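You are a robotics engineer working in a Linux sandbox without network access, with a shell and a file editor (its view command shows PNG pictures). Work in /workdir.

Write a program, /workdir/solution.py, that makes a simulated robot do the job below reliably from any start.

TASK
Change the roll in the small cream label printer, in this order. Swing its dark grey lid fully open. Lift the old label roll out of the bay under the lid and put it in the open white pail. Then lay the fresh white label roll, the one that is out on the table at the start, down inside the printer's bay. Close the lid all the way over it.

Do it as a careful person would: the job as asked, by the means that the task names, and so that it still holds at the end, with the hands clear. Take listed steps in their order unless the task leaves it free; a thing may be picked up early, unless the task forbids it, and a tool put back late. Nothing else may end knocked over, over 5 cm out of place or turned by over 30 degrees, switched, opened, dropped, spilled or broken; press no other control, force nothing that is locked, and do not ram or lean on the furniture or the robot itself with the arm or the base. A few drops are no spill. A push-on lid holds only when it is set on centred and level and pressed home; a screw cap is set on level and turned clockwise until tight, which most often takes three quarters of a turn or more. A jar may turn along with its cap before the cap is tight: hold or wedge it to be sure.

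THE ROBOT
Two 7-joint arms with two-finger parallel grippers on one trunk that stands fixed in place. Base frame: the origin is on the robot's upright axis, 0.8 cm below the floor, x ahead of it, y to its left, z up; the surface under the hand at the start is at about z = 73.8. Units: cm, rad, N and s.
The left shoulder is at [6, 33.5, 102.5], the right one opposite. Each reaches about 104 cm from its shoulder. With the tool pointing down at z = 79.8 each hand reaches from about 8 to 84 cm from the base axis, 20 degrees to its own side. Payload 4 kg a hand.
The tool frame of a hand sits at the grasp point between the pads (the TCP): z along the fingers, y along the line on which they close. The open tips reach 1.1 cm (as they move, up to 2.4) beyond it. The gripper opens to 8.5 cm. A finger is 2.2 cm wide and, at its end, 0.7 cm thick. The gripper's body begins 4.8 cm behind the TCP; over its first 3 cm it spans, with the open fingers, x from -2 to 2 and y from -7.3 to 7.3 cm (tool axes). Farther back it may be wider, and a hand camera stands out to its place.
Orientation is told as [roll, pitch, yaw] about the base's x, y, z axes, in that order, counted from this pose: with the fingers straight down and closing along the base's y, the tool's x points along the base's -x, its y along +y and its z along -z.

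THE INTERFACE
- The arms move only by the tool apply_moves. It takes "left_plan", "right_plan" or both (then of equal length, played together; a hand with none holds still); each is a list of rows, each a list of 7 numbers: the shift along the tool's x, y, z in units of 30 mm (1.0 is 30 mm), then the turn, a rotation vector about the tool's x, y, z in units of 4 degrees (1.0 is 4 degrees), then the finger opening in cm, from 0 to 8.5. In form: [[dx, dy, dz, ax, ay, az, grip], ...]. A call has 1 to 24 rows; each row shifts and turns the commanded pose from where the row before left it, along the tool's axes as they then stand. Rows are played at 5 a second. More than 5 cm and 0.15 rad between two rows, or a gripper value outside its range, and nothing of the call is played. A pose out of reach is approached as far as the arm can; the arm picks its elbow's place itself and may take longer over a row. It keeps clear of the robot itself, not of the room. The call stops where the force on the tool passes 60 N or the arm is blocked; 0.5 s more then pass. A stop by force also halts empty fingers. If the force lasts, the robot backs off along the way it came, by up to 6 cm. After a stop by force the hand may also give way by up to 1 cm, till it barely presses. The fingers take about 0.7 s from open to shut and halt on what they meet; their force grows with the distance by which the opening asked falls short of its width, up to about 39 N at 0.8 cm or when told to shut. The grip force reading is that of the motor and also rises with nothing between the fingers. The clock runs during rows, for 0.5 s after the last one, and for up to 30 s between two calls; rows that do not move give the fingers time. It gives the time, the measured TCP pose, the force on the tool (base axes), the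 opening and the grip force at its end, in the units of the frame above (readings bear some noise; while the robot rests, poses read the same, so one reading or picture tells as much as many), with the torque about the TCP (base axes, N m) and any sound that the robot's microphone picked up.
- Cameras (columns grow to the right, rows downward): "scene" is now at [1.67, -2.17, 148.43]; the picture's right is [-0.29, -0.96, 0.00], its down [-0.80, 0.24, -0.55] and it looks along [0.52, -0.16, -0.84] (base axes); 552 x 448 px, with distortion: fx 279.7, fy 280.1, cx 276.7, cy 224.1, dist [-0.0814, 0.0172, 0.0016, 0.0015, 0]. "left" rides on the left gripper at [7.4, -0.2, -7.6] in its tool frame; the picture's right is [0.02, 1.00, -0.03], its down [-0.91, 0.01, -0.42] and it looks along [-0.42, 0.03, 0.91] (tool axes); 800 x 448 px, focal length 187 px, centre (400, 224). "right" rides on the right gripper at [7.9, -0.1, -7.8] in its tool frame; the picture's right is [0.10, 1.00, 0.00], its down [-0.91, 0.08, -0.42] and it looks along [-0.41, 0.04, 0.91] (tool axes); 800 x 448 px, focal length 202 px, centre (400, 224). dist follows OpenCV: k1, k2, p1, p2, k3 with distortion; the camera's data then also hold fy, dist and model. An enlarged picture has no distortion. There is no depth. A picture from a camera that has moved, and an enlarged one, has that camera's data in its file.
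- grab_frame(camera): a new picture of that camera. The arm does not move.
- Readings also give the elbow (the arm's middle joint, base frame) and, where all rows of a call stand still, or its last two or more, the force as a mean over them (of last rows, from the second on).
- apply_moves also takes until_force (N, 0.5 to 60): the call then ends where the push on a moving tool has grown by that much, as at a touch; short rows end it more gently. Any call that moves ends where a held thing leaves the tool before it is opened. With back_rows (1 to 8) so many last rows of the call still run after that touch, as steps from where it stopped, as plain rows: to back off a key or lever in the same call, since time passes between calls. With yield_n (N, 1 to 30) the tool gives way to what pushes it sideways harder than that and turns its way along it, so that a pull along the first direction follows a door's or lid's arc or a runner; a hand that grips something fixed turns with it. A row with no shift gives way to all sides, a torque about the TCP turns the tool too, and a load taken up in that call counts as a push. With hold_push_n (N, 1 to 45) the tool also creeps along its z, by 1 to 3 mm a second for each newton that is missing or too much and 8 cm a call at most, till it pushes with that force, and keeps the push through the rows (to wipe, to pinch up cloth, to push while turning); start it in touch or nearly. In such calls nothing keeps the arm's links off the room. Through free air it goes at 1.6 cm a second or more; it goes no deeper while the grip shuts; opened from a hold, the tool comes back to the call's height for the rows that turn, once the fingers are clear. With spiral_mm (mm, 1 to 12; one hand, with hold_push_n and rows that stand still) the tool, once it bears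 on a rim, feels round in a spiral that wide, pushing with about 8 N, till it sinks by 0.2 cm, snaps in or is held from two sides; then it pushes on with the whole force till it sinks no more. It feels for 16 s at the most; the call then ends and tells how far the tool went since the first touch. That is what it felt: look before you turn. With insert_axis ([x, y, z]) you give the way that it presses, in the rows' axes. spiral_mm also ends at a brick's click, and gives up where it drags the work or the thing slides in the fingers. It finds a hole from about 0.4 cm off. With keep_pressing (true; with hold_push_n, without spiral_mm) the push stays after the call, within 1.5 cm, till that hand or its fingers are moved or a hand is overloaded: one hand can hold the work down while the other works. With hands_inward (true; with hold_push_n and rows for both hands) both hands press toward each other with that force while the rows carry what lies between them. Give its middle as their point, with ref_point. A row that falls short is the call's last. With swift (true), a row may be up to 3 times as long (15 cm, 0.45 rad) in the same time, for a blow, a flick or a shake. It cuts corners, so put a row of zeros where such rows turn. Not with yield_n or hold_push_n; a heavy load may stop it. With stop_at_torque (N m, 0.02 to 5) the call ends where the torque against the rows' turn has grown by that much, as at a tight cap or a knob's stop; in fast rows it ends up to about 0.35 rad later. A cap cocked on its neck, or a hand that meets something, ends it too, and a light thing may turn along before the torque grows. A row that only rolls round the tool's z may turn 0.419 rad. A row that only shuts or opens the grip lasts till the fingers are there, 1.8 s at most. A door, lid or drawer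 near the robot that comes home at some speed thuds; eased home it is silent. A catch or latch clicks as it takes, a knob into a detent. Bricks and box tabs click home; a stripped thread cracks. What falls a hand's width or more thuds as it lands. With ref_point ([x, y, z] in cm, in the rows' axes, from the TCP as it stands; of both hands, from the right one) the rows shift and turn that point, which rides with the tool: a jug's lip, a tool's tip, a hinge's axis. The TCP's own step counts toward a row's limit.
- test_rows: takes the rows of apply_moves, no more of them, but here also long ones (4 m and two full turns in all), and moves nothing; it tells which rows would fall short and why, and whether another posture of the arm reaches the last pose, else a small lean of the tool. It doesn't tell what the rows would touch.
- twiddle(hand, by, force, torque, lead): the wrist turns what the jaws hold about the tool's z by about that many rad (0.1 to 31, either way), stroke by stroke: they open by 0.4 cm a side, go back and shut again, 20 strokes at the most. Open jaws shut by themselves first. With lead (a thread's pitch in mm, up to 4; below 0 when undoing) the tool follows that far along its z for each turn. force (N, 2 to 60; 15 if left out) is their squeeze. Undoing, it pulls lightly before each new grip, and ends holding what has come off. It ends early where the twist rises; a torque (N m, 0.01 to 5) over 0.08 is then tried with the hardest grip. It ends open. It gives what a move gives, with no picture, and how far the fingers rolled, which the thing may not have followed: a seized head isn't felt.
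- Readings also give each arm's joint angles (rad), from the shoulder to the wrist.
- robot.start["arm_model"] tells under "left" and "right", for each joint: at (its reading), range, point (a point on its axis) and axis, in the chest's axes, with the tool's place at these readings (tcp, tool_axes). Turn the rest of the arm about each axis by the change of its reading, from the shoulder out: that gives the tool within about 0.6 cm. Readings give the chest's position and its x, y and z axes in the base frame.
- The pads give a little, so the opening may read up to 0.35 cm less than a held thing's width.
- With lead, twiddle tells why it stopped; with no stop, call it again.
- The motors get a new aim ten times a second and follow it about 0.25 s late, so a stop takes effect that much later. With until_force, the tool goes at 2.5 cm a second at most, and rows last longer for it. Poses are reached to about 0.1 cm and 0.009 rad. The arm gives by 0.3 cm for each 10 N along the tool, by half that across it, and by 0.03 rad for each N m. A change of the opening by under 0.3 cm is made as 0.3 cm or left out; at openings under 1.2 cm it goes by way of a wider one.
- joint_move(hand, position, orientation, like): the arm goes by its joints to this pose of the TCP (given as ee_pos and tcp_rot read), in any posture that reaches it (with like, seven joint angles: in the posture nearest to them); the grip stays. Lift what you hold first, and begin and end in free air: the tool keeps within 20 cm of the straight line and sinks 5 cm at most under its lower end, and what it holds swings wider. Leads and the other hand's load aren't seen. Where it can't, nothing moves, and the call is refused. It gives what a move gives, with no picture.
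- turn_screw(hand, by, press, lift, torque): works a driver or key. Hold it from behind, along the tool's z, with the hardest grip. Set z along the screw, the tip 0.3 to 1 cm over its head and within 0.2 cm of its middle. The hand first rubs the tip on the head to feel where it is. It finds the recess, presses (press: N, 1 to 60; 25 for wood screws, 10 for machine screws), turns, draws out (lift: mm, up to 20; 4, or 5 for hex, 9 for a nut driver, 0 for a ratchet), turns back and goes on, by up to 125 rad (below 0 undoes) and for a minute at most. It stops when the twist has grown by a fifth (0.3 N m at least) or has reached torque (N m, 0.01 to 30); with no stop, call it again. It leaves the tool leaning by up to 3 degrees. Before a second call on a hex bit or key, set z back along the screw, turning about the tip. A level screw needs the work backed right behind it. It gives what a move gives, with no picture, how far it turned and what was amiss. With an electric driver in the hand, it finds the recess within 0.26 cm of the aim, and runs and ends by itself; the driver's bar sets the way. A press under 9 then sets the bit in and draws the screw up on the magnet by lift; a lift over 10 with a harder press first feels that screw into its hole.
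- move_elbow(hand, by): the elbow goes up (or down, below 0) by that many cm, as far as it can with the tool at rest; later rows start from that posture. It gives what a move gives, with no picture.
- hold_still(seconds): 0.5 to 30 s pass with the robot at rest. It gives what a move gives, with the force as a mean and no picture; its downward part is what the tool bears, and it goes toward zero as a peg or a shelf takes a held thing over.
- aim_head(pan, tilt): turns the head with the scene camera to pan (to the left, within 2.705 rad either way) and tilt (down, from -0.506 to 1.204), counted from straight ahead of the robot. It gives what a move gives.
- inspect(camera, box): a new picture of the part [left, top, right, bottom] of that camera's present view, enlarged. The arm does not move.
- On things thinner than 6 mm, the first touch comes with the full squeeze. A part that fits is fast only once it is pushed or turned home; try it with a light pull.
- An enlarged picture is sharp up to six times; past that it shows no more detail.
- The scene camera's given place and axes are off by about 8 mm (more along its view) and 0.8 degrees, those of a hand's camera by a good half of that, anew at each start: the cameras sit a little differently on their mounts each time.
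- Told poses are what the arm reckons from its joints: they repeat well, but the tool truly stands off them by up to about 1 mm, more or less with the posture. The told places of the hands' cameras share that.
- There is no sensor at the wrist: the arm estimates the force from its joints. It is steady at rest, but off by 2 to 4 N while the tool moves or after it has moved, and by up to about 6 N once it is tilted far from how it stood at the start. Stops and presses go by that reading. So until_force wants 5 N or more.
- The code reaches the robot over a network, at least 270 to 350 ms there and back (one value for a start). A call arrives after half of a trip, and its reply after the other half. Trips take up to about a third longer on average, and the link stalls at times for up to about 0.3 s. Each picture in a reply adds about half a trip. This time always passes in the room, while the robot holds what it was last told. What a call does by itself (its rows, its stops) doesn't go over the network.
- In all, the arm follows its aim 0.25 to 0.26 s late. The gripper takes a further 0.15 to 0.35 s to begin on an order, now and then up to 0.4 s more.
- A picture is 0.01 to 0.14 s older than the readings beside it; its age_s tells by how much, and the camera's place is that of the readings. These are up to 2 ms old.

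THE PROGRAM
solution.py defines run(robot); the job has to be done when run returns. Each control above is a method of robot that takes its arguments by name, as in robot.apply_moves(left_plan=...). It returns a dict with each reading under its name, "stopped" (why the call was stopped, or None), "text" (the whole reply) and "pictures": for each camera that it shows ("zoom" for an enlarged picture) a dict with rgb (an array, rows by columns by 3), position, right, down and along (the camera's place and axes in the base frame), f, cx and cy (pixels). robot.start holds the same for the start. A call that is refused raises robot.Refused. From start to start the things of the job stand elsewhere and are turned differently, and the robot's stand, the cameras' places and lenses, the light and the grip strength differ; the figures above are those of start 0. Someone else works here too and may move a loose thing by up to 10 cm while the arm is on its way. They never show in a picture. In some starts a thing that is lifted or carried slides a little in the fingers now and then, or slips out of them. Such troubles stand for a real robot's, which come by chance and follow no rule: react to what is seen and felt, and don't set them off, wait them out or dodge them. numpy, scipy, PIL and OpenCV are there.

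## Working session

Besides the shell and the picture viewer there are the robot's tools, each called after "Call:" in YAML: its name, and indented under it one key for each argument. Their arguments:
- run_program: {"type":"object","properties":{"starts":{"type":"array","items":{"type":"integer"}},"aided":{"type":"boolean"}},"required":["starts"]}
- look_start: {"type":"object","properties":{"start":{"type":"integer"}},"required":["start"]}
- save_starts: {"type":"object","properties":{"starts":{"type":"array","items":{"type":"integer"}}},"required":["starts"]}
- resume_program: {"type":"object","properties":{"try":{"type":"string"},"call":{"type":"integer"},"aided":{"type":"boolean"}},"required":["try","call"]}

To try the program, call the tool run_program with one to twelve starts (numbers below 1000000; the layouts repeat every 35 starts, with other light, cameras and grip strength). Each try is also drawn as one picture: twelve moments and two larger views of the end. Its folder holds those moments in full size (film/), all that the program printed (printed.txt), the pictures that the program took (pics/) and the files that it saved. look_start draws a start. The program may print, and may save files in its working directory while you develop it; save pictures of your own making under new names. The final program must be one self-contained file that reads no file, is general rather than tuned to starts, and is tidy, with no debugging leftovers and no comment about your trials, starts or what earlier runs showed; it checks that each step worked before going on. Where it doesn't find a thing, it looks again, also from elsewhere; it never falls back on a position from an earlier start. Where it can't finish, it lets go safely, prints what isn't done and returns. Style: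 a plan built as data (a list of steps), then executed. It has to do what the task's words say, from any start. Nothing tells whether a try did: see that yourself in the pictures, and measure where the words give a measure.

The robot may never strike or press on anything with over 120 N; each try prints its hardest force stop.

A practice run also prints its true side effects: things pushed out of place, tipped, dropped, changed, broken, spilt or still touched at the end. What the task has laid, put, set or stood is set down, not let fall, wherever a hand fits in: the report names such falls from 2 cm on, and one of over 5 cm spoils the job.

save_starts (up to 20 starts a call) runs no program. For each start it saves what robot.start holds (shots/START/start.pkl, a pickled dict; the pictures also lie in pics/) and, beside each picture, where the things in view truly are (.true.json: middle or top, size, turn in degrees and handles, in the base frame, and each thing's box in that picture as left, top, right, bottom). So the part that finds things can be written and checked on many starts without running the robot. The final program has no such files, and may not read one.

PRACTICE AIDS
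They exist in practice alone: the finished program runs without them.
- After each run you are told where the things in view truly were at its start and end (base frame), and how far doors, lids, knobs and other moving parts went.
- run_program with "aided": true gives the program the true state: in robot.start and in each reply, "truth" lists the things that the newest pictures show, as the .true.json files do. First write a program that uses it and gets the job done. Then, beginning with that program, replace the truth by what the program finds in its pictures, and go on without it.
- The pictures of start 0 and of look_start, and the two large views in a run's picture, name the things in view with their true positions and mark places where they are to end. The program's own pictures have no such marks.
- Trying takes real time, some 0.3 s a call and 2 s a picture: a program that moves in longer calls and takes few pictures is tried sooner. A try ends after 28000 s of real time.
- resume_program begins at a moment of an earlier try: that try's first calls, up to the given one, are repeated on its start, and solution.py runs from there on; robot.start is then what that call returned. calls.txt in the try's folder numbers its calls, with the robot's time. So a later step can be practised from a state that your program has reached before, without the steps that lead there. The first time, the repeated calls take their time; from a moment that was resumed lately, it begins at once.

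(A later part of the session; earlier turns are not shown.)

```bash
cd /workdir; cat > summ.py <<'E'
import json,glob,pickle,numpy as np,sys
def truth(s):
    out={}
    for c in ['scene','left','right']:
        for t in json.load(open(f'shots/{s}/pics/000_{c}.true.json'))['things']:
            n=t['name']
            if n=='label roll':
                n='roll%.0f'%t['centre'][0]
            out.setdefault(n,t)
    return out
if __name__=='__main__':
  for s in range(35):
    T=truth(s); d=pickle.load(open(f'shots/{s}/start.pkl','rb'))
    print(s,d['left_ee_pos'],d['right_ee_pos'],d['chest position'],d['head pan, tilt'], d['pictures']['scene']['position'],d['pictures']['scene']['f'])
    for n,t in T.items():
        print('   ',n,{k:v for k,v in t.items() if k not in('name','box','moves')})
E
python3 summ.py
```

```text
0 [40.65, 21.44, 116.49] [35.4, -12.69, 118.27] [-0.02, -0.01, 102.48] [-0.291, 0.991] [  1.67  -2.17 148.43] 279.7
    printer lid {'centre': [75.7, -0.6, 85.2], 'handles': [[69.9, -0.1, 87.3]], 'axis': [0.09, 1.0, 0.0], 'pivot': [80.5, -1.1, 81.7], 'now': 18.2, 'shut_open': [0.0, 105.0]}
    roll74 {'centre': [74.3, -0.5, 78.5], 'size': [6.9, 6.9, 6.0], 'yaw': -5.0, 'tilt': 90, 'foot_top_z': [74.6, 82.5]}
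    small pail {'centre': [35.6, -14.6, 80.3], 'size': [15.7, 15.7, 13.1], 'yaw': -61.0, 'tilt': 0, 'foot_top_z': [73.8, 86.9]}
    roll58 {'centre': [58.3, 17.0, 76.8], 'size': [6.9, 6.9, 6.0], 'yaw': -130.0, 'tilt': 0, 'foot_top_z': [73.8, 79.7]}
1 [36.18, 10.32, 114.61] [34.57, -14.96, 116.65] [-0.01, 0.02, 102.47] [-0.271, 0.888] [  2.38  -2.21 149.27] 313.8
    printer lid {'centre': [80.8, -6.4, 92.7], 'handles': [[74.1, -5.6, 93.8]], 'axis': [0.12, 0.99, 0.0], 'pivot': [86.7, -7.1, 89.9], 'now': 7.9, 'shut_open': [0.0, 105.0]}
    roll80 {'centre': [79.9, -6.3, 86.3], 'size': [7.6, 7.6, 6.6], 'yaw': -7.0, 'tilt': 90, 'foot_top_z': [82.0, 90.7]}
    small pail {'centre': [35.4, -34.6, 88.3], 'size': [17.3, 17.3, 14.4], 'yaw': -108.0, 'tilt': 0, 'foot_top_z': [81.1, 95.5]}
    roll61 {'centre': [60.9, 18.3, 84.4], 'size': [7.6, 7.6, 6.6], 'yaw': 145.0, 'tilt': 0, 'foot_top_z': [81.1, 87.6]}
    printer switch {'centre': [71.5, -2.3, 90.0], 'axis': [-0.12, -0.99, 0.0], 'pivot': [71.4, -2.3, 89.7], 'now': -12.0, 'shut_open': [-12.0, 12.0]}
2 [44.71, 30.89, 108.03] [43.74, -13.97, 113.51] [-0.01, 0.01, 102.49] [-0.003, 1.051] [ 1.56e+00 -3.00e-02  1.48e+02] 331.5
    printer lid {'centre': [72.0, 9.6, 84.1], 'handles': [[66.0, 9.4, 85.3]], 'axis': [-0.04, 1.0, 0.0], 'pivot': [77.3, 9.8, 81.3], 'now': 10.1, 'shut_open': [0.0, 105.0]}
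    roll71 {'centre': [71.1, 9.6, 78.1], 'size': [7.0, 7.0, 6.0], 'yaw': 2.0, 'tilt': 90, 'foot_top_z': [74.1, 82.1]}
    small pail {'centre': [33.0, -13.0, 79.9], 'size': [15.7, 15.7, 13.1], 'yaw': -65.0, 'tilt': 0, 'foot_top_z': [73.3, 86.4]}
    roll58 {'centre': [58.0, 35.9, 76.3], 'size': [7.0, 7.0, 6.0], 'yaw': 142.0, 'tilt': 0, 'foot_top_z': [73.3, 79.3]}
    printer switch {'centre': [63.0, 12.0, 81.4], 'axis': [0.04, -1.0, 0.0], 'pivot': [62.9, 12.0, 81.1], 'now': -12.0, 'shut_open': [-12.0, 12.0]}
    print key {'centre': [63.1, 6.6, 81.4], 'axis': [0.0, 0.0, -1.0], 'now': -0.0, 'shut_open': [0.0, 0.3]}
    label printer {'centre': [66.5, 9.4, 77.2], 'size': [11.1, 21.3, 7.8], 'yaw': -88.0, 'tilt': 0, 'foot_top_z': [73.3, 81.1]}
3 [41.23, 20.45, 110.78] [35.65, -11.9, 117.41] [-0.0, 0.01, 102.47] [-0.255, 0.845] [  2.66  -2.15 149.62] 301.1
    printer lid {'centre': [78.8, 2.6, 88.1], 'handles': [[72.3, 3.3, 88.3]], 'axis': [0.11, 0.99, 0.0], 'pivot': [84.8, 1.9, 86.2], 'now': -0.0, 'shut_open': [0.0, 105.0]}
    small pail {'centre': [32.1, -36.2, 84.7], 'size': [16.7, 16.7, 14.0], 'yaw': -24.0, 'tilt': 0, 'foot_top_z': [77.7, 91.7]}
    roll37 {'centre': [37.3, 25.5, 80.9], 'size': [7.4, 7.4, 6.4], 'yaw': 103.0, 'tilt': 0, 'foot_top_z': [77.7, 84.0]}
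    printer switch {'centre': [70.1, 6.4, 86.3], 'axis': [-0.11, -0.99, 0.0], 'pivot': [70.0, 6.4, 86.0], 'now': -12.0, 'shut_open': [-12.0, 12.0]}
    print key {'centre': [69.4, 0.7, 86.3], 'axis': [0.0, 0.0, -1.0], 'now': -0.0, 'shut_open': [0.0, 0.3]}
4 [34.34, 15.37, 116.94] [35.25, -13.14, 119.53] [0.0, 0.01, 102.48] [-0.316, 0.902] [  2.19  -2.54 149.15] 290.5
    printer lid {'centre': [72.8, -1.7, 88.9], 'handles': [[66.2, -0.9, 89.1]], 'axis': [0.11, 0.99, 0.0], 'pivot': [78.9, -2.3, 86.9], 'now': -0.0, 'shut_open': [0.0, 105.0]}
    small pail {'centre': [31.8, -29.1, 85.4], 'size': [17.0, 17.0, 14.2], 'yaw': -27.0, 'tilt': 0, 'foot_top_z': [78.3, 92.5]}
    roll29 {'centre': [28.6, 16.1, 81.5], 'size': [7.5, 7.5, 6.5], 'yaw': 85.0, 'tilt': 0, 'foot_top_z': [78.3, 84.7]}
    print key {'centre': [63.3, -3.5, 87.0], 'axis': [0.0, 0.0, -1.0], 'now': -0.0, 'shut_open': [0.0, 0.3]}
    printer switch {'centre': [64.0, 2.3, 87.0], 'axis': [-0.11, -0.99, 0.0], 'pivot': [63.9, 2.3, 86.7], 'now': -12.0, 'shut_open': [-12.0, 12.0]}
5 [37.28, 26.93, 114.1] [36.9, -7.43, 114.6] [0.0, 0.01, 102.48] [0.501, 1.098] [  0.37   3.26 147.67] 247.5
    printer lid {'centre': [72.4, 17.0, 80.3], 'handles': [[66.6, 16.4, 81.7]], 'axis': [-0.1, 0.99, 0.0], 'pivot': [77.3, 17.5, 77.6], 'now': 11.5, 'shut_open': [0.0, 105.0]}
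    roll71 {'centre': [71.4, 16.9, 74.5], 'size': [6.6, 6.6, 5.7], 'yaw': 6.0, 'tilt': 90, 'foot_top_z': [70.7, 78.3]}
    small pail {'centre': [40.5, -0.2, 76.2], 'size': [15.0, 15.0, 12.6], 'yaw': -17.0, 'tilt': 0, 'foot_top_z': [69.9, 82.5]}
    roll47 {'centre': [46.9, 40.2, 72.8], 'size': [6.6, 6.6, 5.7], 'yaw': 123.0, 'tilt': 0, 'foot_top_z': [69.9, 75.6]}
6 [47.39, 26.7, 109.02] [35.83, -11.31, 115.31] [-0.01, -0.01, 102.49] [-0.178, 0.78] [  3.15  -1.58 150.19] 291.7
    printer lid {'centre': [80.9, 6.3, 82.6], 'handles': [[75.4, 6.4, 84.8]], 'axis': [0.03, 1.0, 0.0], 'pivot': [85.5, 6.1, 79.1], 'now': 20.2, 'shut_open': [0.0, 105.0]}
    roll80 {'centre': [79.5, 6.3, 76.0], 'size': [6.7, 6.7, 5.8], 'yaw': -2.0, 'tilt': 90, 'foot_top_z': [72.1, 79.8]}
    small pail {'centre': [46.7, -14.7, 77.7], 'size': [15.1, 15.1, 12.7], 'yaw': 130.0, 'tilt': 0, 'foot_top_z': [71.4, 84.0]}
    roll64 {'centre': [64.5, 26.7, 74.2], 'size': [6.7, 6.7, 5.8], 'yaw': -67.0, 'tilt': 0, 'foot_top_z': [71.4, 77.1]}
    printer switch {'centre': [71.9, 9.1, 79.2], 'axis': [-0.03, -1.0, 0.0], 'pivot': [71.8, 9.1, 78.9], 'now': -12.0, 'shut_open': [-12.0, 12.0]}
    print key {'centre': [71.6, 3.9, 79.2], 'axis': [0.0, 0.0, -1.0], 'now': -0.0, 'shut_open': [0.0, 0.3]}
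7 [43.58, 32.46, 112.68] [45.12, -8.9, 110.47] [0.02, -0.01, 102.49] [-0.12, 0.991] [  1.95  -0.91 148.45] 267.4
    printer lid {'centre': [74.8, 16.8, 80.6], 'handles': [[68.8, 16.1, 80.8]], 'axis': [-0.1, 0.99, 0.0], 'pivot': [80.3, 17.3, 78.9], 'now': -0.0, 'shut_open': [0.0, 105.0]}
    small pail {'centre': [44.2, -18.0, 77.5], 'size': [15.3, 15.3, 12.7], 'yaw': 39.0, 'tilt': 0, 'foot_top_z': [71.1, 83.9]}
    roll60 {'centre': [60.4, 37.1, 74.0], 'size': [6.7, 6.7, 5.8], 'yaw': 147.0, 'tilt': 0, 'foot_top_z': [71.1, 76.9]}
    printer switch {'centre': [66.3, 18.5, 79.0], 'axis': [0.1, -0.99, 0.0], 'pivot': [66.2, 18.5, 78.7], 'now': -12.0, 'shut_open': [-12.0, 12.0]}
    print key {'centre': [66.8, 13.3, 79.0], 'axis': [0.0, 0.0, -1.0], 'now': -0.0, 'shut_open': [0.0, 0.3]}
8 [34.23, 15.52, 120.4] [34.78, -14.31, 119.86] [0.01, 0.01, 102.48] [-0.284, 0.939] [  2.03  -2.23 148.84] 245.8
    printer lid {'centre': [76.1, -0.2, 91.9], 'handles': [[69.7, 0.5, 93.8]], 'axis': [0.11, 0.99, 0.0], 'pivot': [81.5, -0.8, 88.5], 'now': 14.5, 'shut_open': [0.0, 105.0]}
    roll75 {'centre': [74.8, 0.0, 85.0], 'size': [7.5, 7.5, 6.5], 'yaw': -6.0, 'tilt': 90, 'foot_top_z': [80.7, 89.3]}
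    small pail {'centre': [35.1, -38.4, 87.0], 'size': [17.0, 17.0, 14.2], 'yaw': 73.0, 'tilt': 0, 'foot_top_z': [79.9, 94.0]}
    roll55 {'centre': [54.8, 15.8, 83.1], 'size': [7.5, 7.5, 6.5], 'yaw': -128.0, 'tilt': 0, 'foot_top_z': [79.9, 86.3]}
9 [40.04, 22.76, 114.54] [34.27, -15.55, 122.69] [0.0, 0.01, 102.49] [-0.272, 0.853] [  2.58  -2.28 149.56] 303.3
    printer lid {'centre': [76.8, 5.5, 93.1], 'handles': [[70.2, 6.0, 94.9]], 'axis': [0.08, 1.0, 0.0], 'pivot': [82.4, 5.0, 89.7], 'now': 13.3, 'shut_open': [0.0, 105.0]}
    roll76 {'centre': [75.6, 5.6, 86.2], 'size': [7.7, 7.7, 6.6], 'yaw': -4.0, 'tilt': 90, 'foot_top_z': [81.8, 90.6]}
    small pail {'centre': [28.2, -43.2, 88.1], 'size': [17.4, 17.4, 14.5], 'yaw': -175.0, 'tilt': 0, 'foot_top_z': [80.9, 95.4]}
    roll36 {'centre': [35.6, 29.3, 84.2], 'size': [7.7, 7.7, 6.6], 'yaw': -154.0, 'tilt': 0, 'foot_top_z': [80.9, 87.5]}
    printer switch {'centre': [67.0, 9.2, 89.8], 'axis': [-0.08, -1.0, 0.0], 'pivot': [66.9, 9.2, 89.5], 'now': -12.0, 'shut_open': [-12.0, 12.0]}
    print key {'centre': [66.5, 3.3, 89.8], 'axis': [0.0, 0.0, -1.0], 'now': -0.0, 'shut_open': [0.0, 0.3]}
10 [35.64, 12.04, 115.08] [34.75, -14.32, 121.49] [0.01, -0.0, 102.49] [-0.298, 0.955] [  1.9   -2.31 148.72] 264.9
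    printer lid {'centre': [77.8, -1.8, 92.3], 'handles': [[71.0, -1.1, 92.5]], 'axis': [0.11, 0.99, 0.0], 'pivot': [84.1, -2.5, 90.3], 'now': -0.0, 'shut_open': [0.0, 105.0]}
    small pail {'centre': [37.7, -50.0, 88.7], 'size': [17.4, 17.4, 14.6], 'yaw': -8.0, 'tilt': 0, 'foot_top_z': [81.4, 96.0]}
    roll45 {'centre': [45.1, 20.1, 84.7], 'size': [7.7, 7.7, 6.6], 'yaw': -39.0, 'tilt': 0, 'foot_top_z': [81.4, 88.0]}
    printer switch {'centre': [68.7, 2.2, 90.4], 'axis': [-0.11, -0.99, 0.0], 'pivot': [68.6, 2.2, 90.1], 'now': -12.0, 'shut_open': [-12.0, 12.0]}
    print key {'centre': [68.0, -3.8, 90.4], 'axis': [0.0, 0.0, -1.0], 'now': -0.0, 'shut_open': [0.0, 0.3]}
11 [37.33, 26.82, 117.83] [35.57, -12.24, 118.02] [-0.01, -0.0, 102.5] [-0.183, 0.82] [  2.94  -1.58 149.85] 241.6
    printer lid {'centre': [77.9, 11.9, 92.1], 'handles': [[71.1, 11.9, 92.3]], 'axis': [0.0, 1.0, 0.0], 'pivot': [84.2, 11.9, 90.1], 'now': -0.0, 'shut_open': [0.0, 105.0]}
    small pail {'centre': [33.5, -34.8, 88.5], 'size': [17.4, 17.4, 14.5], 'yaw': -65.0, 'tilt': 0, 'foot_top_z': [81.2, 95.8]}
    roll44 {'centre': [43.5, 37.9, 84.6], 'size': [7.7, 7.7, 6.6], 'yaw': -176.0, 'tilt': 0, 'foot_top_z': [81.3, 87.9]}
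    printer switch {'centre': [68.5, 14.9, 90.2], 'axis': [0.0, -1.0, 0.0], 'pivot': [68.5, 14.9, 89.9], 'now': -12.0, 'shut_open': [-12.0, 12.0]}
12 [43.08, 16.05, 109.69] [41.95, -18.8, 107.46] [0.01, 0.01, 102.47] [-0.15, 0.796] [  3.11  -1.32 150.04] 309.6
    printer lid {'centre': [79.4, 4.1, 80.1], 'handles': [[73.5, 4.2, 81.3]], 'axis': [0.02, 1.0, 0.0], 'pivot': [84.5, 4.0, 77.5], 'now': 9.7, 'shut_open': [0.0, 105.0]}
    roll78 {'centre': [78.5, 4.1, 74.4], 'size': [6.7, 6.7, 5.8], 'yaw': -1.0, 'tilt': 90, 'foot_top_z': [70.6, 78.2]}
    small pail {'centre': [40.9, -39.4, 76.1], 'size': [15.1, 15.1, 12.6], 'yaw': -31.0, 'tilt': 0, 'foot_top_z': [69.8, 82.4]}
    roll43 {'centre': [42.8, 30.4, 72.7], 'size': [6.7, 6.7, 5.8], 'yaw': 20.0, 'tilt': 0, 'foot_top_z': [69.8, 75.5]}
    printer switch {'centre': [70.8, 6.9, 77.6], 'axis': [-0.02, -1.0, 0.0], 'pivot': [70.8, 6.9, 77.3], 'now': -12.0, 'shut_open': [-12.0, 12.0]}
    print key {'centre': [70.7, 1.7, 77.6], 'axis': [0.0, 0.0, -1.0], 'now': -0.0, 'shut_open': [0.0, 0.3]}
13 [35.63, 11.95, 120.89] [40.77, -21.27, 116.24] [-0.02, 0.01, 102.49] [-0.305, 0.96] [  1.85  -2.35 148.69] 315.9
    printer lid {'centre': [75.7, 0.1, 92.4], 'handles': [[69.4, 0.3, 94.5]], 'axis': [0.03, 1.0, 0.0], 'pivot': [81.1, 0.0, 88.8], 'now': 16.4, 'shut_open': [0.0, 105.0]}
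    roll74 {'centre': [74.4, 0.2, 85.3], 'size': [7.6, 7.6, 6.5], 'yaw': -2.0, 'tilt': 90, 'foot_top_z': [81.0, 89.6]}
    small pail {'centre': [34.2, -29.6, 87.2], 'size': [17.1, 17.1, 14.3], 'yaw': -146.0, 'tilt': 0, 'foot_top_z': [80.1, 94.4]}
    roll42 {'centre': [42.1, 18.7, 83.4], 'size': [7.6, 7.6, 6.5], 'yaw': -164.0, 'tilt': 0, 'foot_top_z': [80.1, 86.6]}
    print key {'centre': [65.5, -2.5, 88.9], 'axis': [0.0, 0.0, -1.0], 'now': -0.0, 'shut_open': [0.0, 0.3]}
    printer switch {'centre': [65.8, 3.4, 88.9], 'axis': [-0.03, -1.0, 0.0], 'pivot': [65.7, 3.4, 88.6], 'now': -12.0, 'shut_open': [-12.0, 12.0]}
14 [40.59, 21.52, 114.9] [36.22, -10.08, 114.84] [0.02, -0.03, 102.49] [-0.187, 1.007] [  1.76  -1.39 148.33] 264.9
    printer lid {'centre': [71.4, 9.1, 92.1], 'handles': [[64.6, 8.7, 92.3]], 'axis': [-0.04, 1.0, 0.0], 'pivot': [77.6, 9.3, 90.1], 'now': -0.0, 'shut_open': [0.0, 105.0]}
    small pail {'centre': [33.6, -7.5, 88.6], 'size': [17.3, 17.3, 14.4], 'yaw': 170.0, 'tilt': 0, 'foot_top_z': [81.3, 95.8]}
    roll54 {'centre': [54.4, 22.2, 84.6], 'size': [7.6, 7.6, 6.6], 'yaw': 78.0, 'tilt': 0, 'foot_top_z': [81.3, 87.9]}
    printer switch {'centre': [61.9, 11.6, 90.2], 'axis': [0.04, -1.0, 0.0], 'pivot': [61.8, 11.6, 89.9], 'now': -12.0, 'shut_open': [-12.0, 12.0]}
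    print key {'centre': [62.1, 5.7, 90.3], 'axis': [0.0, 0.0, -1.0], 'now': -0.0, 'shut_open': [0.0, 0.3]}
    label printer {'centre': [65.8, 8.8, 85.6], 'size': [12.2, 23.4, 8.6], 'yaw': -87.0, 'tilt': 0, 'foot_top_z': [81.3, 89.9]}
15 [42.07, 18.6, 111.67] [43.55, -14.64, 111.45] [-0.01, 0.01, 102.5] [0.026, 0.85] [  2.91   0.22 149.58] 294.4
    printer lid {'centre': [78.6, 4.2, 79.4], 'handles': [[72.7, 4.3, 79.6]], 'axis': [0.03, 1.0, 0.0], 'pivot': [84.0, 4.0, 77.7], 'now': -0.0, 'shut_open': [0.0, 105.0]}
    small pail {'centre': [40.3, -25.3, 76.3], 'size': [15.0, 15.0, 12.6], 'yaw': 103.0, 'tilt': 0, 'foot_top_z': [70.0, 82.6]}
    roll46 {'centre': [46.4, 21.0, 72.9], 'size': [6.6, 6.6, 5.7], 'yaw': 46.0, 'tilt': 0, 'foot_top_z': [70.0, 75.8]}
16 [39.02, 24.33, 111.24] [35.3, -13.04, 115.34] [-0.01, -0.0, 102.48] [-0.262, 1.087] [  1.05  -1.78 147.76] 289.3
    printer lid {'centre': [69.9, 12.6, 82.6], 'handles': [[63.8, 11.9, 82.8]], 'axis': [-0.12, 0.99, 0.0], 'pivot': [75.5, 13.3, 80.9], 'now': -0.0, 'shut_open': [0.0, 105.0]}
    small pail {'centre': [35.0, -36.6, 79.4], 'size': [15.6, 15.6, 13.1], 'yaw': 104.0, 'tilt': 0, 'foot_top_z': [72.9, 86.0]}
    roll36 {'centre': [36.0, 13.6, 75.9], 'size': [6.9, 6.9, 5.9], 'yaw': -166.0, 'tilt': 0, 'foot_top_z': [72.9, 78.8]}
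    printer switch {'centre': [61.1, 14.3, 80.9], 'axis': [0.12, -0.99, 0.0], 'pivot': [61.1, 14.3, 80.7], 'now': -12.0, 'shut_open': [-12.0, 12.0]}
    print key {'centre': [61.7, 9.0, 81.0], 'axis': [0.0, 0.0, -1.0], 'now': -0.0, 'shut_open': [0.0, 0.3]}
    label printer {'centre': [64.9, 12.0, 76.8], 'size': [11.0, 21.2, 7.8], 'yaw': -83.0, 'tilt': 0, 'foot_top_z': [72.9, 80.7]}
17 [41.18, 20.46, 111.6] [35.61, -12.12, 117.16] [-0.0, -0.01, 102.48] [-0.161, 0.981] [  1.97  -1.22 148.53] 297.2
    printer lid {'centre': [71.4, 1.0, 83.6], 'handles': [[65.6, 1.2, 85.5]], 'axis': [0.02, 1.0, 0.0], 'pivot': [76.3, 0.9, 80.3], 'now': 16.2, 'shut_open': [0.0, 105.0]}
    roll70 {'centre': [70.2, 1.1, 77.1], 'size': [6.8, 6.8, 5.9], 'yaw': -1.0, 'tilt': 90, 'foot_top_z': [73.2, 81.1]}
    small pail {'centre': [31.2, -20.2, 78.9], 'size': [15.5, 15.5, 12.9], 'yaw': -106.0, 'tilt': 0, 'foot_top_z': [72.4, 85.4]}
    roll62 {'centre': [62.2, 13.1, 75.4], 'size': [6.8, 6.8, 5.9], 'yaw': -166.0, 'tilt': 0, 'foot_top_z': [72.4, 78.3]}
    printer switch {'centre': [62.4, 3.9, 80.4], 'axis': [-0.02, -1.0, 0.0], 'pivot': [62.3, 3.9, 80.1], 'now': -12.0, 'shut_open': [-12.0, 12.0]}
    print key {'centre': [62.2, -1.4, 80.4], 'axis': [0.0, 0.0, -1.0], 'now': -0.0, 'shut_open': [0.0, 0.3]}
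18 [43.7, 14.28, 112.17] [35.24, -13.22, 119.87] [0.01, 0.01, 102.49] [-0.571, 1.122] [-5.0000e-02 -3.5700e+00  1.4751e+02] 253.7
    printer lid {'centre': [71.6, 2.1, 89.5], 'handles': [[65.0, 2.4, 89.7]], 'axis': [0.04, 1.0, 0.0], 'pivot': [77.6, 1.8, 87.6], 'now': -0.0, 'shut_open': [0.0, 105.0]}
    small pail {'centre': [32.0, -46.8, 86.1], 'size': [16.8, 16.8, 14.0], 'yaw': -42.0, 'tilt': 0, 'foot_top_z': [79.0, 93.1]}
    roll43 {'centre': [43.2, 12.4, 82.2], 'size': [7.4, 7.4, 6.4], 'yaw': 144.0, 'tilt': 0, 'foot_top_z': [79.1, 85.4]}
    printer switch {'centre': [62.6, 5.4, 87.7], 'axis': [-0.04, -1.0, 0.0], 'pivot': [62.5, 5.4, 87.4], 'now': -12.0, 'shut_open': [-12.0, 12.0]}
    print key {'centre': [62.3, -0.4, 87.7], 'axis': [0.0, 0.0, -1.0], 'now': -0.0, 'shut_open': [0.0, 0.3]}
    label printer {'centre': [66.1, 2.3, 83.2], 'size': [11.8, 22.7, 8.3], 'yaw': -93.0, 'tilt': 0, 'foot_top_z': [79.1, 87.4]}
19 [42.06, 18.69, 111.68] [40.73, -21.37, 109.13] [-0.01, 0.0, 102.49] [-0.258, 0.757] [  3.13  -2.3  150.4 ] 328.9
    printer lid {'centre': [80.0, 0.2, 81.7], 'handles': [[74.1, 0.7, 82.7]], 'axis': [0.1, 1.0, 0.0], 'pivot': [85.2, -0.3, 79.3], 'now': 7.2, 'shut_open': [0.0, 105.0]}
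    roll79 {'centre': [79.2, 0.2, 76.2], 'size': [6.7, 6.7, 5.8], 'yaw': -5.0, 'tilt': 90, 'foot_top_z': [72.4, 80.1]}
    small pail {'centre': [44.6, -31.4, 77.9], 'size': [15.2, 15.2, 12.7], 'yaw': 165.0, 'tilt': 0, 'foot_top_z': [71.6, 84.3]}
    roll53 {'centre': [53.0, 12.6, 74.5], 'size': [6.7, 6.7, 5.8], 'yaw': -140.0, 'tilt': 0, 'foot_top_z': [71.6, 77.4]}
20 [33.75, 16.7, 121.29] [42.92, -16.63, 111.97] [-0.01, 0.0, 102.46] [-0.401, 1.04] [  1.07  -2.83 148.08] 296.4
    printer lid {'centre': [74.2, -0.2, 90.4], 'handles': [[67.8, 0.1, 91.8]], 'axis': [0.04, 1.0, 0.0], 'pivot': [79.8, -0.4, 87.4], 'now': 10.8, 'shut_open': [0.0, 105.0]}
    roll73 {'centre': [73.2, -0.1, 83.9], 'size': [7.4, 7.4, 6.4], 'yaw': -2.0, 'tilt': 90, 'foot_top_z': [79.7, 88.2]}
    small pail {'centre': [30.4, -24.2, 85.8], 'size': [16.7, 16.7, 14.0], 'yaw': -178.0, 'tilt': 0, 'foot_top_z': [78.9, 92.8]}
    roll31 {'centre': [31.0, 12.0, 82.0], 'size': [7.4, 7.4, 6.4], 'yaw': -90.0, 'tilt': 0, 'foot_top_z': [78.9, 85.2]}
    print key {'centre': [64.5, -2.6, 87.5], 'axis': [0.0, 0.0, -1.0], 'now': -0.0, 'shut_open': [0.0, 0.3]}
    printer switch {'centre': [64.8, 3.1, 87.5], 'axis': [-0.04, -1.0, 0.0], 'pivot': [64.7, 3.1, 87.2], 'now': -12.0, 'shut_open': [-12.0, 12.0]}
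    label printer {'centre': [68.3, 0.1, 83.0], 'size': [11.8, 22.6, 8.3], 'yaw': -92.0, 'tilt': 0, 'foot_top_z': [78.9, 87.2]}
21 [34.08, 15.87, 121.15] [34.29, -15.47, 118.34] [0.01, -0.01, 102.48] [-0.337, 0.866] [  2.34  -2.78 149.45] 281.5
    printer lid {'centre': [77.0, 0.3, 92.7], 'handles': [[70.6, 0.9, 94.8]], 'axis': [0.09, 1.0, 0.0], 'pivot': [82.4, -0.2, 89.0], 'now': 16.7, 'shut_open': [0.0, 105.0]}
    roll76 {'centre': [75.6, 0.4, 85.5], 'size': [7.6, 7.6, 6.6], 'yaw': -5.0, 'tilt': 90, 'foot_top_z': [81.1, 89.8]}
    small pail {'centre': [31.5, -50.8, 87.4], 'size': [17.3, 17.3, 14.4], 'yaw': 94.0, 'tilt': 0, 'foot_top_z': [80.2, 94.6]}
    roll55 {'centre': [55.3, 27.6, 83.5], 'size': [7.6, 7.6, 6.6], 'yaw': -64.0, 'tilt': 0, 'foot_top_z': [80.2, 86.8]}
22 [43.94, 13.56, 113.79] [43.02, -16.17, 113.81] [0.0, -0.01, 102.47] [-0.255, 0.902] [  2.32  -2.06 149.15] 233.5
    printer lid {'centre': [75.5, -3.8, 91.1], 'handles': [[68.9, -3.0, 91.3]], 'axis': [0.11, 0.99, 0.0], 'pivot': [81.7, -4.5, 89.2], 'now': -0.0, 'shut_open': [0.0, 105.0]}
    small pail {'centre': [33.6, -22.5, 87.6], 'size': [17.0, 17.0, 14.2], 'yaw': 49.0, 'tilt': 0, 'foot_top_z': [80.5, 94.7]}
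    roll56 {'centre': [55.9, 22.2, 83.7], 'size': [7.5, 7.5, 6.5], 'yaw': -1.0, 'tilt': 0, 'foot_top_z': [80.5, 87.0]}
    print key {'centre': [66.0, -5.7, 89.3], 'axis': [0.0, 0.0, -1.0], 'now': -0.0, 'shut_open': [0.0, 0.3]}
    printer switch {'centre': [66.7, 0.2, 89.3], 'axis': [-0.11, -0.99, 0.0], 'pivot': [66.6, 0.2, 89.0], 'now': -12.0, 'shut_open': [-12.0, 12.0]}
    label printer {'centre': [70.1, -3.2, 84.7], 'size': [12.0, 23.1, 8.5], 'yaw': -96.0, 'tilt': 0, 'foot_top_z': [80.5, 89.0]}
23 [48.95, 30.78, 109.54] [43.85, -13.61, 111.71] [0.01, 0.01, 102.48] [-0.098, 0.941] [  2.3   -0.77 148.83] 326.2
    printer lid {'centre': [79.1, 4.8, 82.1], 'handles': [[73.3, 4.9, 83.6]], 'axis': [0.01, 1.0, 0.0], 'pivot': [84.1, 4.8, 79.2], 'now': 12.8, 'shut_open': [0.0, 105.0]}
    roll78 {'centre': [78.1, 4.8, 76.0], 'size': [6.8, 6.8, 5.8], 'yaw': 0.0, 'tilt': 90, 'foot_top_z': [72.2, 79.9]}
    small pail {'centre': [45.3, -21.0, 77.8], 'size': [15.3, 15.3, 12.8], 'yaw': -130.0, 'tilt': 0, 'foot_top_z': [71.4, 84.2]}
    roll55 {'centre': [54.7, 37.2, 74.3], 'size': [6.8, 6.8, 5.8], 'yaw': 172.0, 'tilt': 0, 'foot_top_z': [71.4, 77.2]}
    printer switch {'centre': [70.3, 7.5, 79.3], 'axis': [-0.01, -1.0, 0.0], 'pivot': [70.3, 7.5, 79.0], 'now': -12.0, 'shut_open': [-12.0, 12.0]}
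    print key {'centre': [70.2, 2.3, 79.3], 'axis': [0.0, 0.0, -1.0], 'now': -0.0, 'shut_open': [0.0, 0.3]}
24 [41.58, 19.68, 110.37] [42.8, -16.84, 107.0] [0.02, -0.01, 102.48] [-0.068, 0.969] [  2.13  -0.53 148.62] 316.2
    printer lid {'centre': [73.3, 1.1, 81.9], 'handles': [[67.2, 1.5, 82.8]], 'axis': [0.07, 1.0, 0.0], 'pivot': [78.6, 0.7, 79.5], 'now': 6.7, 'shut_open': [0.0, 105.0]}
    roll72 {'centre': [72.5, 1.1, 76.3], 'size': [6.9, 6.9, 5.9], 'yaw': -4.0, 'tilt': 90, 'foot_top_z': [72.4, 80.2]}
    small pail {'centre': [36.3, -15.8, 78.1], 'size': [15.6, 15.6, 13.0], 'yaw': -135.0, 'tilt': 0, 'foot_top_z': [71.6, 84.6]}
    roll40 {'centre': [40.4, 18.8, 74.5], 'size': [6.9, 6.9, 5.9], 'yaw': -132.0, 'tilt': 0, 'foot_top_z': [71.6, 77.5]}
    print key {'centre': [64.4, -1.0, 79.6], 'axis': [0.0, 0.0, -1.0], 'now': -0.0, 'shut_open': [0.0, 0.3]}
    printer switch {'centre': [64.8, 4.3, 79.6], 'axis': [-0.07, -1.0, 0.0], 'pivot': [64.7, 4.3, 79.3], 'now': -12.0, 'shut_open': [-12.0, 12.0]}
    label printer {'centre': [68.0, 1.4, 75.4], 'size': [11.0, 21.0, 7.7], 'yaw': -94.0, 'tilt': 0, 'foot_top_z': [71.6, 79.3]}
25 [35.93, 11.07, 119.15] [35.35, -12.92, 116.11] [-0.0, -0.01, 102.47] [-0.342, 0.805] [  2.66  -2.95 149.98] 280.3
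    printer lid {'centre': [74.0, -0.6, 95.4], 'handles': [[67.7, -0.1, 98.0]], 'axis': [0.08, 1.0, 0.0], 'pivot': [79.2, -1.0, 91.3], 'now': 20.7, 'shut_open': [0.0, 105.0]}
    roll72 {'centre': [72.3, -0.5, 87.7], 'size': [7.7, 7.7, 6.6], 'yaw': -5.0, 'tilt': 90, 'foot_top_z': [83.3, 92.1]}
    small pail {'centre': [28.2, -47.8, 89.7], 'size': [17.5, 17.5, 14.6], 'yaw': 135.0, 'tilt': 0, 'foot_top_z': [82.4, 97.0]}
    roll50 {'centre': [50.5, 32.2, 85.7], 'size': [7.7, 7.7, 6.6], 'yaw': 62.0, 'tilt': 0, 'foot_top_z': [82.4, 89.0]}
    print key {'centre': [63.1, -2.7, 91.4], 'axis': [0.0, 0.0, -1.0], 'now': -0.0, 'shut_open': [0.0, 0.3]}
    printer switch {'centre': [63.7, 3.3, 91.4], 'axis': [-0.08, -1.0, 0.0], 'pivot': [63.6, 3.3, 91.1], 'now': -12.0, 'shut_open': [-12.0, 12.0]}
26 [38.64, 24.89, 111.13] [44.28, -12.23, 106.6] [-0.02, -0.0, 102.48] [0.047, 0.862] [  2.83   0.4  149.48] 315.3
    printer lid {'centre': [75.4, 5.3, 82.0], 'handles': [[69.5, 5.3, 83.2]], 'axis': [0.0, 1.0, 0.0], 'pivot': [80.7, 5.3, 79.4], 'now': 9.2, 'shut_open': [0.0, 105.0]}
    roll74 {'centre': [74.5, 5.3, 76.2], 'size': [6.8, 6.8, 5.9], 'yaw': 0.0, 'tilt': 90, 'foot_top_z': [72.3, 80.1]}
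    small pail {'centre': [42.3, -8.2, 78.0], 'size': [15.4, 15.4, 12.9], 'yaw': -104.0, 'tilt': 0, 'foot_top_z': [71.6, 84.4]}
    roll42 {'centre': [41.5, 33.4, 74.5], 'size': [6.8, 6.8, 5.9], 'yaw': 42.0, 'tilt': 0, 'foot_top_z': [71.6, 77.4]}
    print key {'centre': [66.7, 2.7, 79.5], 'axis': [0.0, 0.0, -1.0], 'now': -0.0, 'shut_open': [0.0, 0.3]}
    printer switch {'centre': [66.7, 8.0, 79.5], 'axis': [0.0, -1.0, 0.0], 'pivot': [66.7, 8.0, 79.2], 'now': -12.0, 'shut_open': [-12.0, 12.0]}
    label printer {'centre': [70.1, 5.3, 75.4], 'size': [10.9, 20.8, 7.7], 'yaw': -90.0, 'tilt': 0, 'foot_top_z': [71.6, 79.2]}
27 [39.18, 24.03, 115.91] [44.33, -12.26, 110.21] [0.01, 0.0, 102.48] [-0.026, 0.976] [  2.1   -0.2  148.56] 284.5
    printer lid {'centre': [72.0, 14.8, 83.4], 'handles': [[66.3, 14.5, 85.7]], 'axis': [-0.06, 1.0, 0.0], 'pivot': [76.6, 15.1, 79.7], 'now': 20.2, 'shut_open': [0.0, 105.0]}
    roll70 {'centre': [70.5, 14.7, 76.5], 'size': [6.9, 6.9, 5.9], 'yaw': 3.0, 'tilt': 90, 'foot_top_z': [72.6, 80.5]}
    small pail {'centre': [32.8, -19.7, 78.3], 'size': [15.6, 15.6, 13.0], 'yaw': 120.0, 'tilt': 0, 'foot_top_z': [71.8, 84.8]}
    roll29 {'centre': [28.7, 24.6, 74.8], 'size': [6.9, 6.9, 5.9], 'yaw': 140.0, 'tilt': 0, 'foot_top_z': [71.8, 77.7]}
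    print key {'centre': [62.7, 11.6, 79.8], 'axis': [0.0, 0.0, -1.0], 'now': -0.0, 'shut_open': [0.0, 0.3]}
    printer switch {'centre': [62.4, 16.9, 79.8], 'axis': [0.06, -1.0, 0.0], 'pivot': [62.3, 16.9, 79.6], 'now': -12.0, 'shut_open': [-12.0, 12.0]}
28 [40.51, 21.77, 114.08] [35.35, -12.83, 117.34] [0.01, 0.0, 102.47] [-0.148, 0.81] [  3.05  -1.29 149.93] 237.1
    printer lid {'centre': [76.9, 4.0, 83.7], 'handles': [[71.1, 4.5, 85.5]], 'axis': [0.09, 1.0, 0.0], 'pivot': [81.9, 3.6, 80.5], 'now': 15.6, 'shut_open': [0.0, 105.0]}
    roll76 {'centre': [75.7, 4.1, 77.3], 'size': [6.9, 6.9, 5.9], 'yaw': -5.0, 'tilt': 90, 'foot_top_z': [73.4, 81.2]}
    small pail {'centre': [34.5, -27.2, 79.1], 'size': [15.5, 15.5, 13.0], 'yaw': -139.0, 'tilt': 0, 'foot_top_z': [72.6, 85.6]}
    roll51 {'centre': [50.7, 30.7, 75.6], 'size': [6.9, 6.9, 5.9], 'yaw': -70.0, 'tilt': 0, 'foot_top_z': [72.6, 78.5]}
29 [43.07, 16.13, 113.71] [41.32, -20.12, 113.97] [0.01, -0.0, 102.47] [0.066, 0.929] [  2.41   0.53 148.93] 325.8
    printer lid {'centre': [76.5, 0.5, 83.2], 'handles': [[70.6, 1.0, 84.8]], 'axis': [0.08, 1.0, 0.0], 'pivot': [81.5, 0.1, 80.1], 'now': 13.9, 'shut_open': [0.0, 105.0]}
    roll75 {'centre': [75.4, 0.6, 76.9], 'size': [6.9, 6.9, 5.9], 'yaw': -5.0, 'tilt': 90, 'foot_top_z': [72.9, 80.8]}
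    small pail {'centre': [38.1, -19.4, 78.7], 'size': [15.6, 15.6, 13.0], 'yaw': 65.0, 'tilt': 0, 'foot_top_z': [72.1, 85.2]}
    roll48 {'centre': [48.0, 32.6, 75.1], 'size': [6.9, 6.9, 5.9], 'yaw': 76.0, 'tilt': 0, 'foot_top_z': [72.1, 78.1]}
    printer switch {'centre': [67.7, 3.9, 80.2], 'axis': [-0.08, -1.0, 0.0], 'pivot': [67.7, 3.9, 79.9], 'now': -12.0, 'shut_open': [-12.0, 12.0]}
    print key {'centre': [67.2, -1.4, 80.2], 'axis': [0.0, 0.0, -1.0], 'now': -0.0, 'shut_open': [0.0, 0.3]}
30 [39.88, 22.76, 110.87] [44.44, -11.75, 105.63] [-0.01, -0.01, 102.47] [-0.185, 0.946] [  2.16  -1.45 148.78] 267.9
    printer lid {'centre': [72.9, 5.6, 84.9], 'handles': [[67.1, 5.9, 87.2]], 'axis': [0.06, 1.0, 0.0], 'pivot': [77.7, 5.3, 81.3], 'now': 19.3, 'shut_open': [0.0, 105.0]}
    roll71 {'centre': [71.4, 5.6, 78.1], 'size': [7.0, 7.0, 6.0], 'yaw': -4.0, 'tilt': 90, 'foot_top_z': [74.1, 82.1]}
    small pail {'centre': [32.7, -35.7, 79.9], 'size': [15.9, 15.9, 13.3], 'yaw': -134.0, 'tilt': 0, 'foot_top_z': [73.2, 86.5]}
    roll50 {'centre': [49.5, 35.1, 76.3], 'size': [7.0, 7.0, 6.0], 'yaw': 129.0, 'tilt': 0, 'foot_top_z': [73.2, 79.3]}
    print key {'centre': [63.2, 3.4, 81.4], 'axis': [0.0, 0.0, -1.0], 'now': -0.0, 'shut_open': [0.0, 0.3]}
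    printer switch {'centre': [63.6, 8.9, 81.4], 'axis': [-0.06, -1.0, 0.0], 'pivot': [63.5, 8.9, 81.1], 'now': -12.0, 'shut_open': [-12.0, 12.0]}
    label printer {'centre': [66.9, 5.9, 77.2], 'size': [11.2, 21.5, 7.9], 'yaw': -94.0, 'tilt': 0, 'foot_top_z': [73.2, 81.1]}
31 [40.74, 21.34, 113.65] [42.18, -18.28, 111.8] [0.01, -0.01, 102.47] [-0.22, 0.918] [  2.29  -1.76 149.01] 276.3
    printer lid {'centre': [79.3, 4.6, 81.4], 'handles': [[73.5, 5.1, 82.8]], 'axis': [0.08, 1.0, 0.0], 'pivot': [84.4, 4.2, 78.6], 'now': 11.9, 'shut_open': [0.0, 105.0]}
    roll78 {'centre': [78.3, 4.7, 75.4], 'size': [6.8, 6.8, 5.8], 'yaw': -4.0, 'tilt': 90, 'foot_top_z': [71.5, 79.3]}
    small pail {'centre': [43.0, -33.3, 77.2], 'size': [15.4, 15.4, 12.8], 'yaw': 63.0, 'tilt': 0, 'foot_top_z': [70.7, 83.6]}
    roll51 {'centre': [51.0, 19.8, 73.7], 'size': [6.8, 6.8, 5.8], 'yaw': -148.0, 'tilt': 0, 'foot_top_z': [70.7, 76.6]}
32 [41.39, 19.85, 113.39] [43.83, -13.87, 113.37] [0.01, -0.01, 102.47] [-0.239, 0.96] [  1.99  -1.84 148.69] 306.4
    printer lid {'centre': [76.6, 13.5, 90.6], 'handles': [[69.9, 12.8, 90.9]], 'axis': [-0.11, 0.99, 0.0], 'pivot': [82.7, 14.2, 88.7], 'now': -0.0, 'shut_open': [0.0, 105.0]}
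    small pail {'centre': [42.8, -21.8, 87.1], 'size': [17.1, 17.1, 14.3], 'yaw': -118.0, 'tilt': 0, 'foot_top_z': [80.0, 94.3]}
    roll33 {'centre': [33.0, 18.0, 83.2], 'size': [7.6, 7.6, 6.5], 'yaw': 54.0, 'tilt': 0, 'foot_top_z': [80.0, 86.5]}
    printer switch {'centre': [67.0, 15.4, 88.8], 'axis': [0.11, -0.99, 0.0], 'pivot': [67.0, 15.4, 88.5], 'now': -12.0, 'shut_open': [-12.0, 12.0]}
    print key {'centre': [67.6, 9.6, 88.8], 'axis': [0.0, 0.0, -1.0], 'now': -0.0, 'shut_open': [0.0, 0.3]}
    label printer {'centre': [71.1, 12.9, 84.2], 'size': [12.1, 23.2, 8.5], 'yaw': -84.0, 'tilt': 0, 'foot_top_z': [80.0, 88.5]}
33 [40.36, 22.07, 114.38] [43.29, -15.48, 109.45] [-0.0, -0.01, 102.49] [-0.258, 0.846] [  2.64  -2.17 149.61] 252.0
    printer lid {'centre': [71.4, 7.0, 81.2], 'handles': [[65.6, 6.7, 82.7]], 'axis': [-0.06, 1.0, 0.0], 'pivot': [76.4, 7.3, 78.3], 'now': 12.4, 'shut_open': [0.0, 105.0]}
    roll70 {'centre': [70.4, 6.9, 75.2], 'size': [6.8, 6.8, 5.8], 'yaw': 3.0, 'tilt': 90, 'foot_top_z': [71.3, 79.0]}
    small pail {'centre': [39.3, -36.0, 76.9], 'size': [15.3, 15.3, 12.8], 'yaw': 168.0, 'tilt': 0, 'foot_top_z': [70.5, 83.3]}
    roll38 {'centre': [37.5, 21.1, 73.4], 'size': [6.8, 6.8, 5.8], 'yaw': -106.0, 'tilt': 0, 'foot_top_z': [70.5, 76.3]}
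    print key {'centre': [62.7, 3.9, 78.4], 'axis': [0.0, 0.0, -1.0], 'now': -0.0, 'shut_open': [0.0, 0.3]}
    printer switch {'centre': [62.4, 9.1, 78.4], 'axis': [0.06, -1.0, 0.0], 'pivot': [62.4, 9.1, 78.1], 'now': -12.0, 'shut_open': [-12.0, 12.0]}
34 [35.24, 13.07, 121.77] [35.66, -11.95, 117.92] [0.01, 0.01, 102.48] [-0.225, 0.752] [  3.22  -2.01 150.45] 243.3
    printer lid {'centre': [75.3, 6.4, 92.4], 'handles': [[68.7, 6.5, 93.8]], 'axis': [0.01, 1.0, 0.0], 'pivot': [81.1, 6.4, 89.4], 'now': 9.9, 'shut_open': [0.0, 105.0]}
    roll74 {'centre': [74.3, 6.4, 85.9], 'size': [7.6, 7.6, 6.6], 'yaw': -1.0, 'tilt': 90, 'foot_top_z': [81.5, 90.3]}
    small pail {'centre': [35.4, -37.3, 87.9], 'size': [17.3, 17.3, 14.4], 'yaw': 63.0, 'tilt': 0, 'foot_top_z': [80.6, 95.1]}
    roll41 {'centre': [41.4, 30.8, 83.9], 'size': [7.6, 7.6, 6.6], 'yaw': -54.0, 'tilt': 0, 'foot_top_z': [80.6, 87.2]}
    print key {'centre': [65.4, 3.5, 89.5], 'axis': [0.0, 0.0, -1.0], 'now': -0.0, 'shut_open': [0.0, 0.3]}
    printer switch {'centre': [65.5, 9.5, 89.5], 'axis': [-0.01, -1.0, 0.0], 'pivot': [65.5, 9.5, 89.2], 'now': -12.0, 'shut_open': [-12.0, 12.0]}
```

```bash
cd /workdir; mkdir -p tmp; cat > mont.py <<'E'
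import pickle,numpy as np,cv2,sys
ims=[pickle.load(open(f'shots/{s}/start.pkl','rb'))['pictures']['scene']['rgb'] for s in [1,2,3,4,5,7,9,14,17]]
M=np.vstack([np.hstack(ims[i*3:i*3+3]) for i in range(3)])
cv2.imwrite('tmp/m.png',M[...,::-1])
E
python3 mont.py
```

```text
(no output)
```

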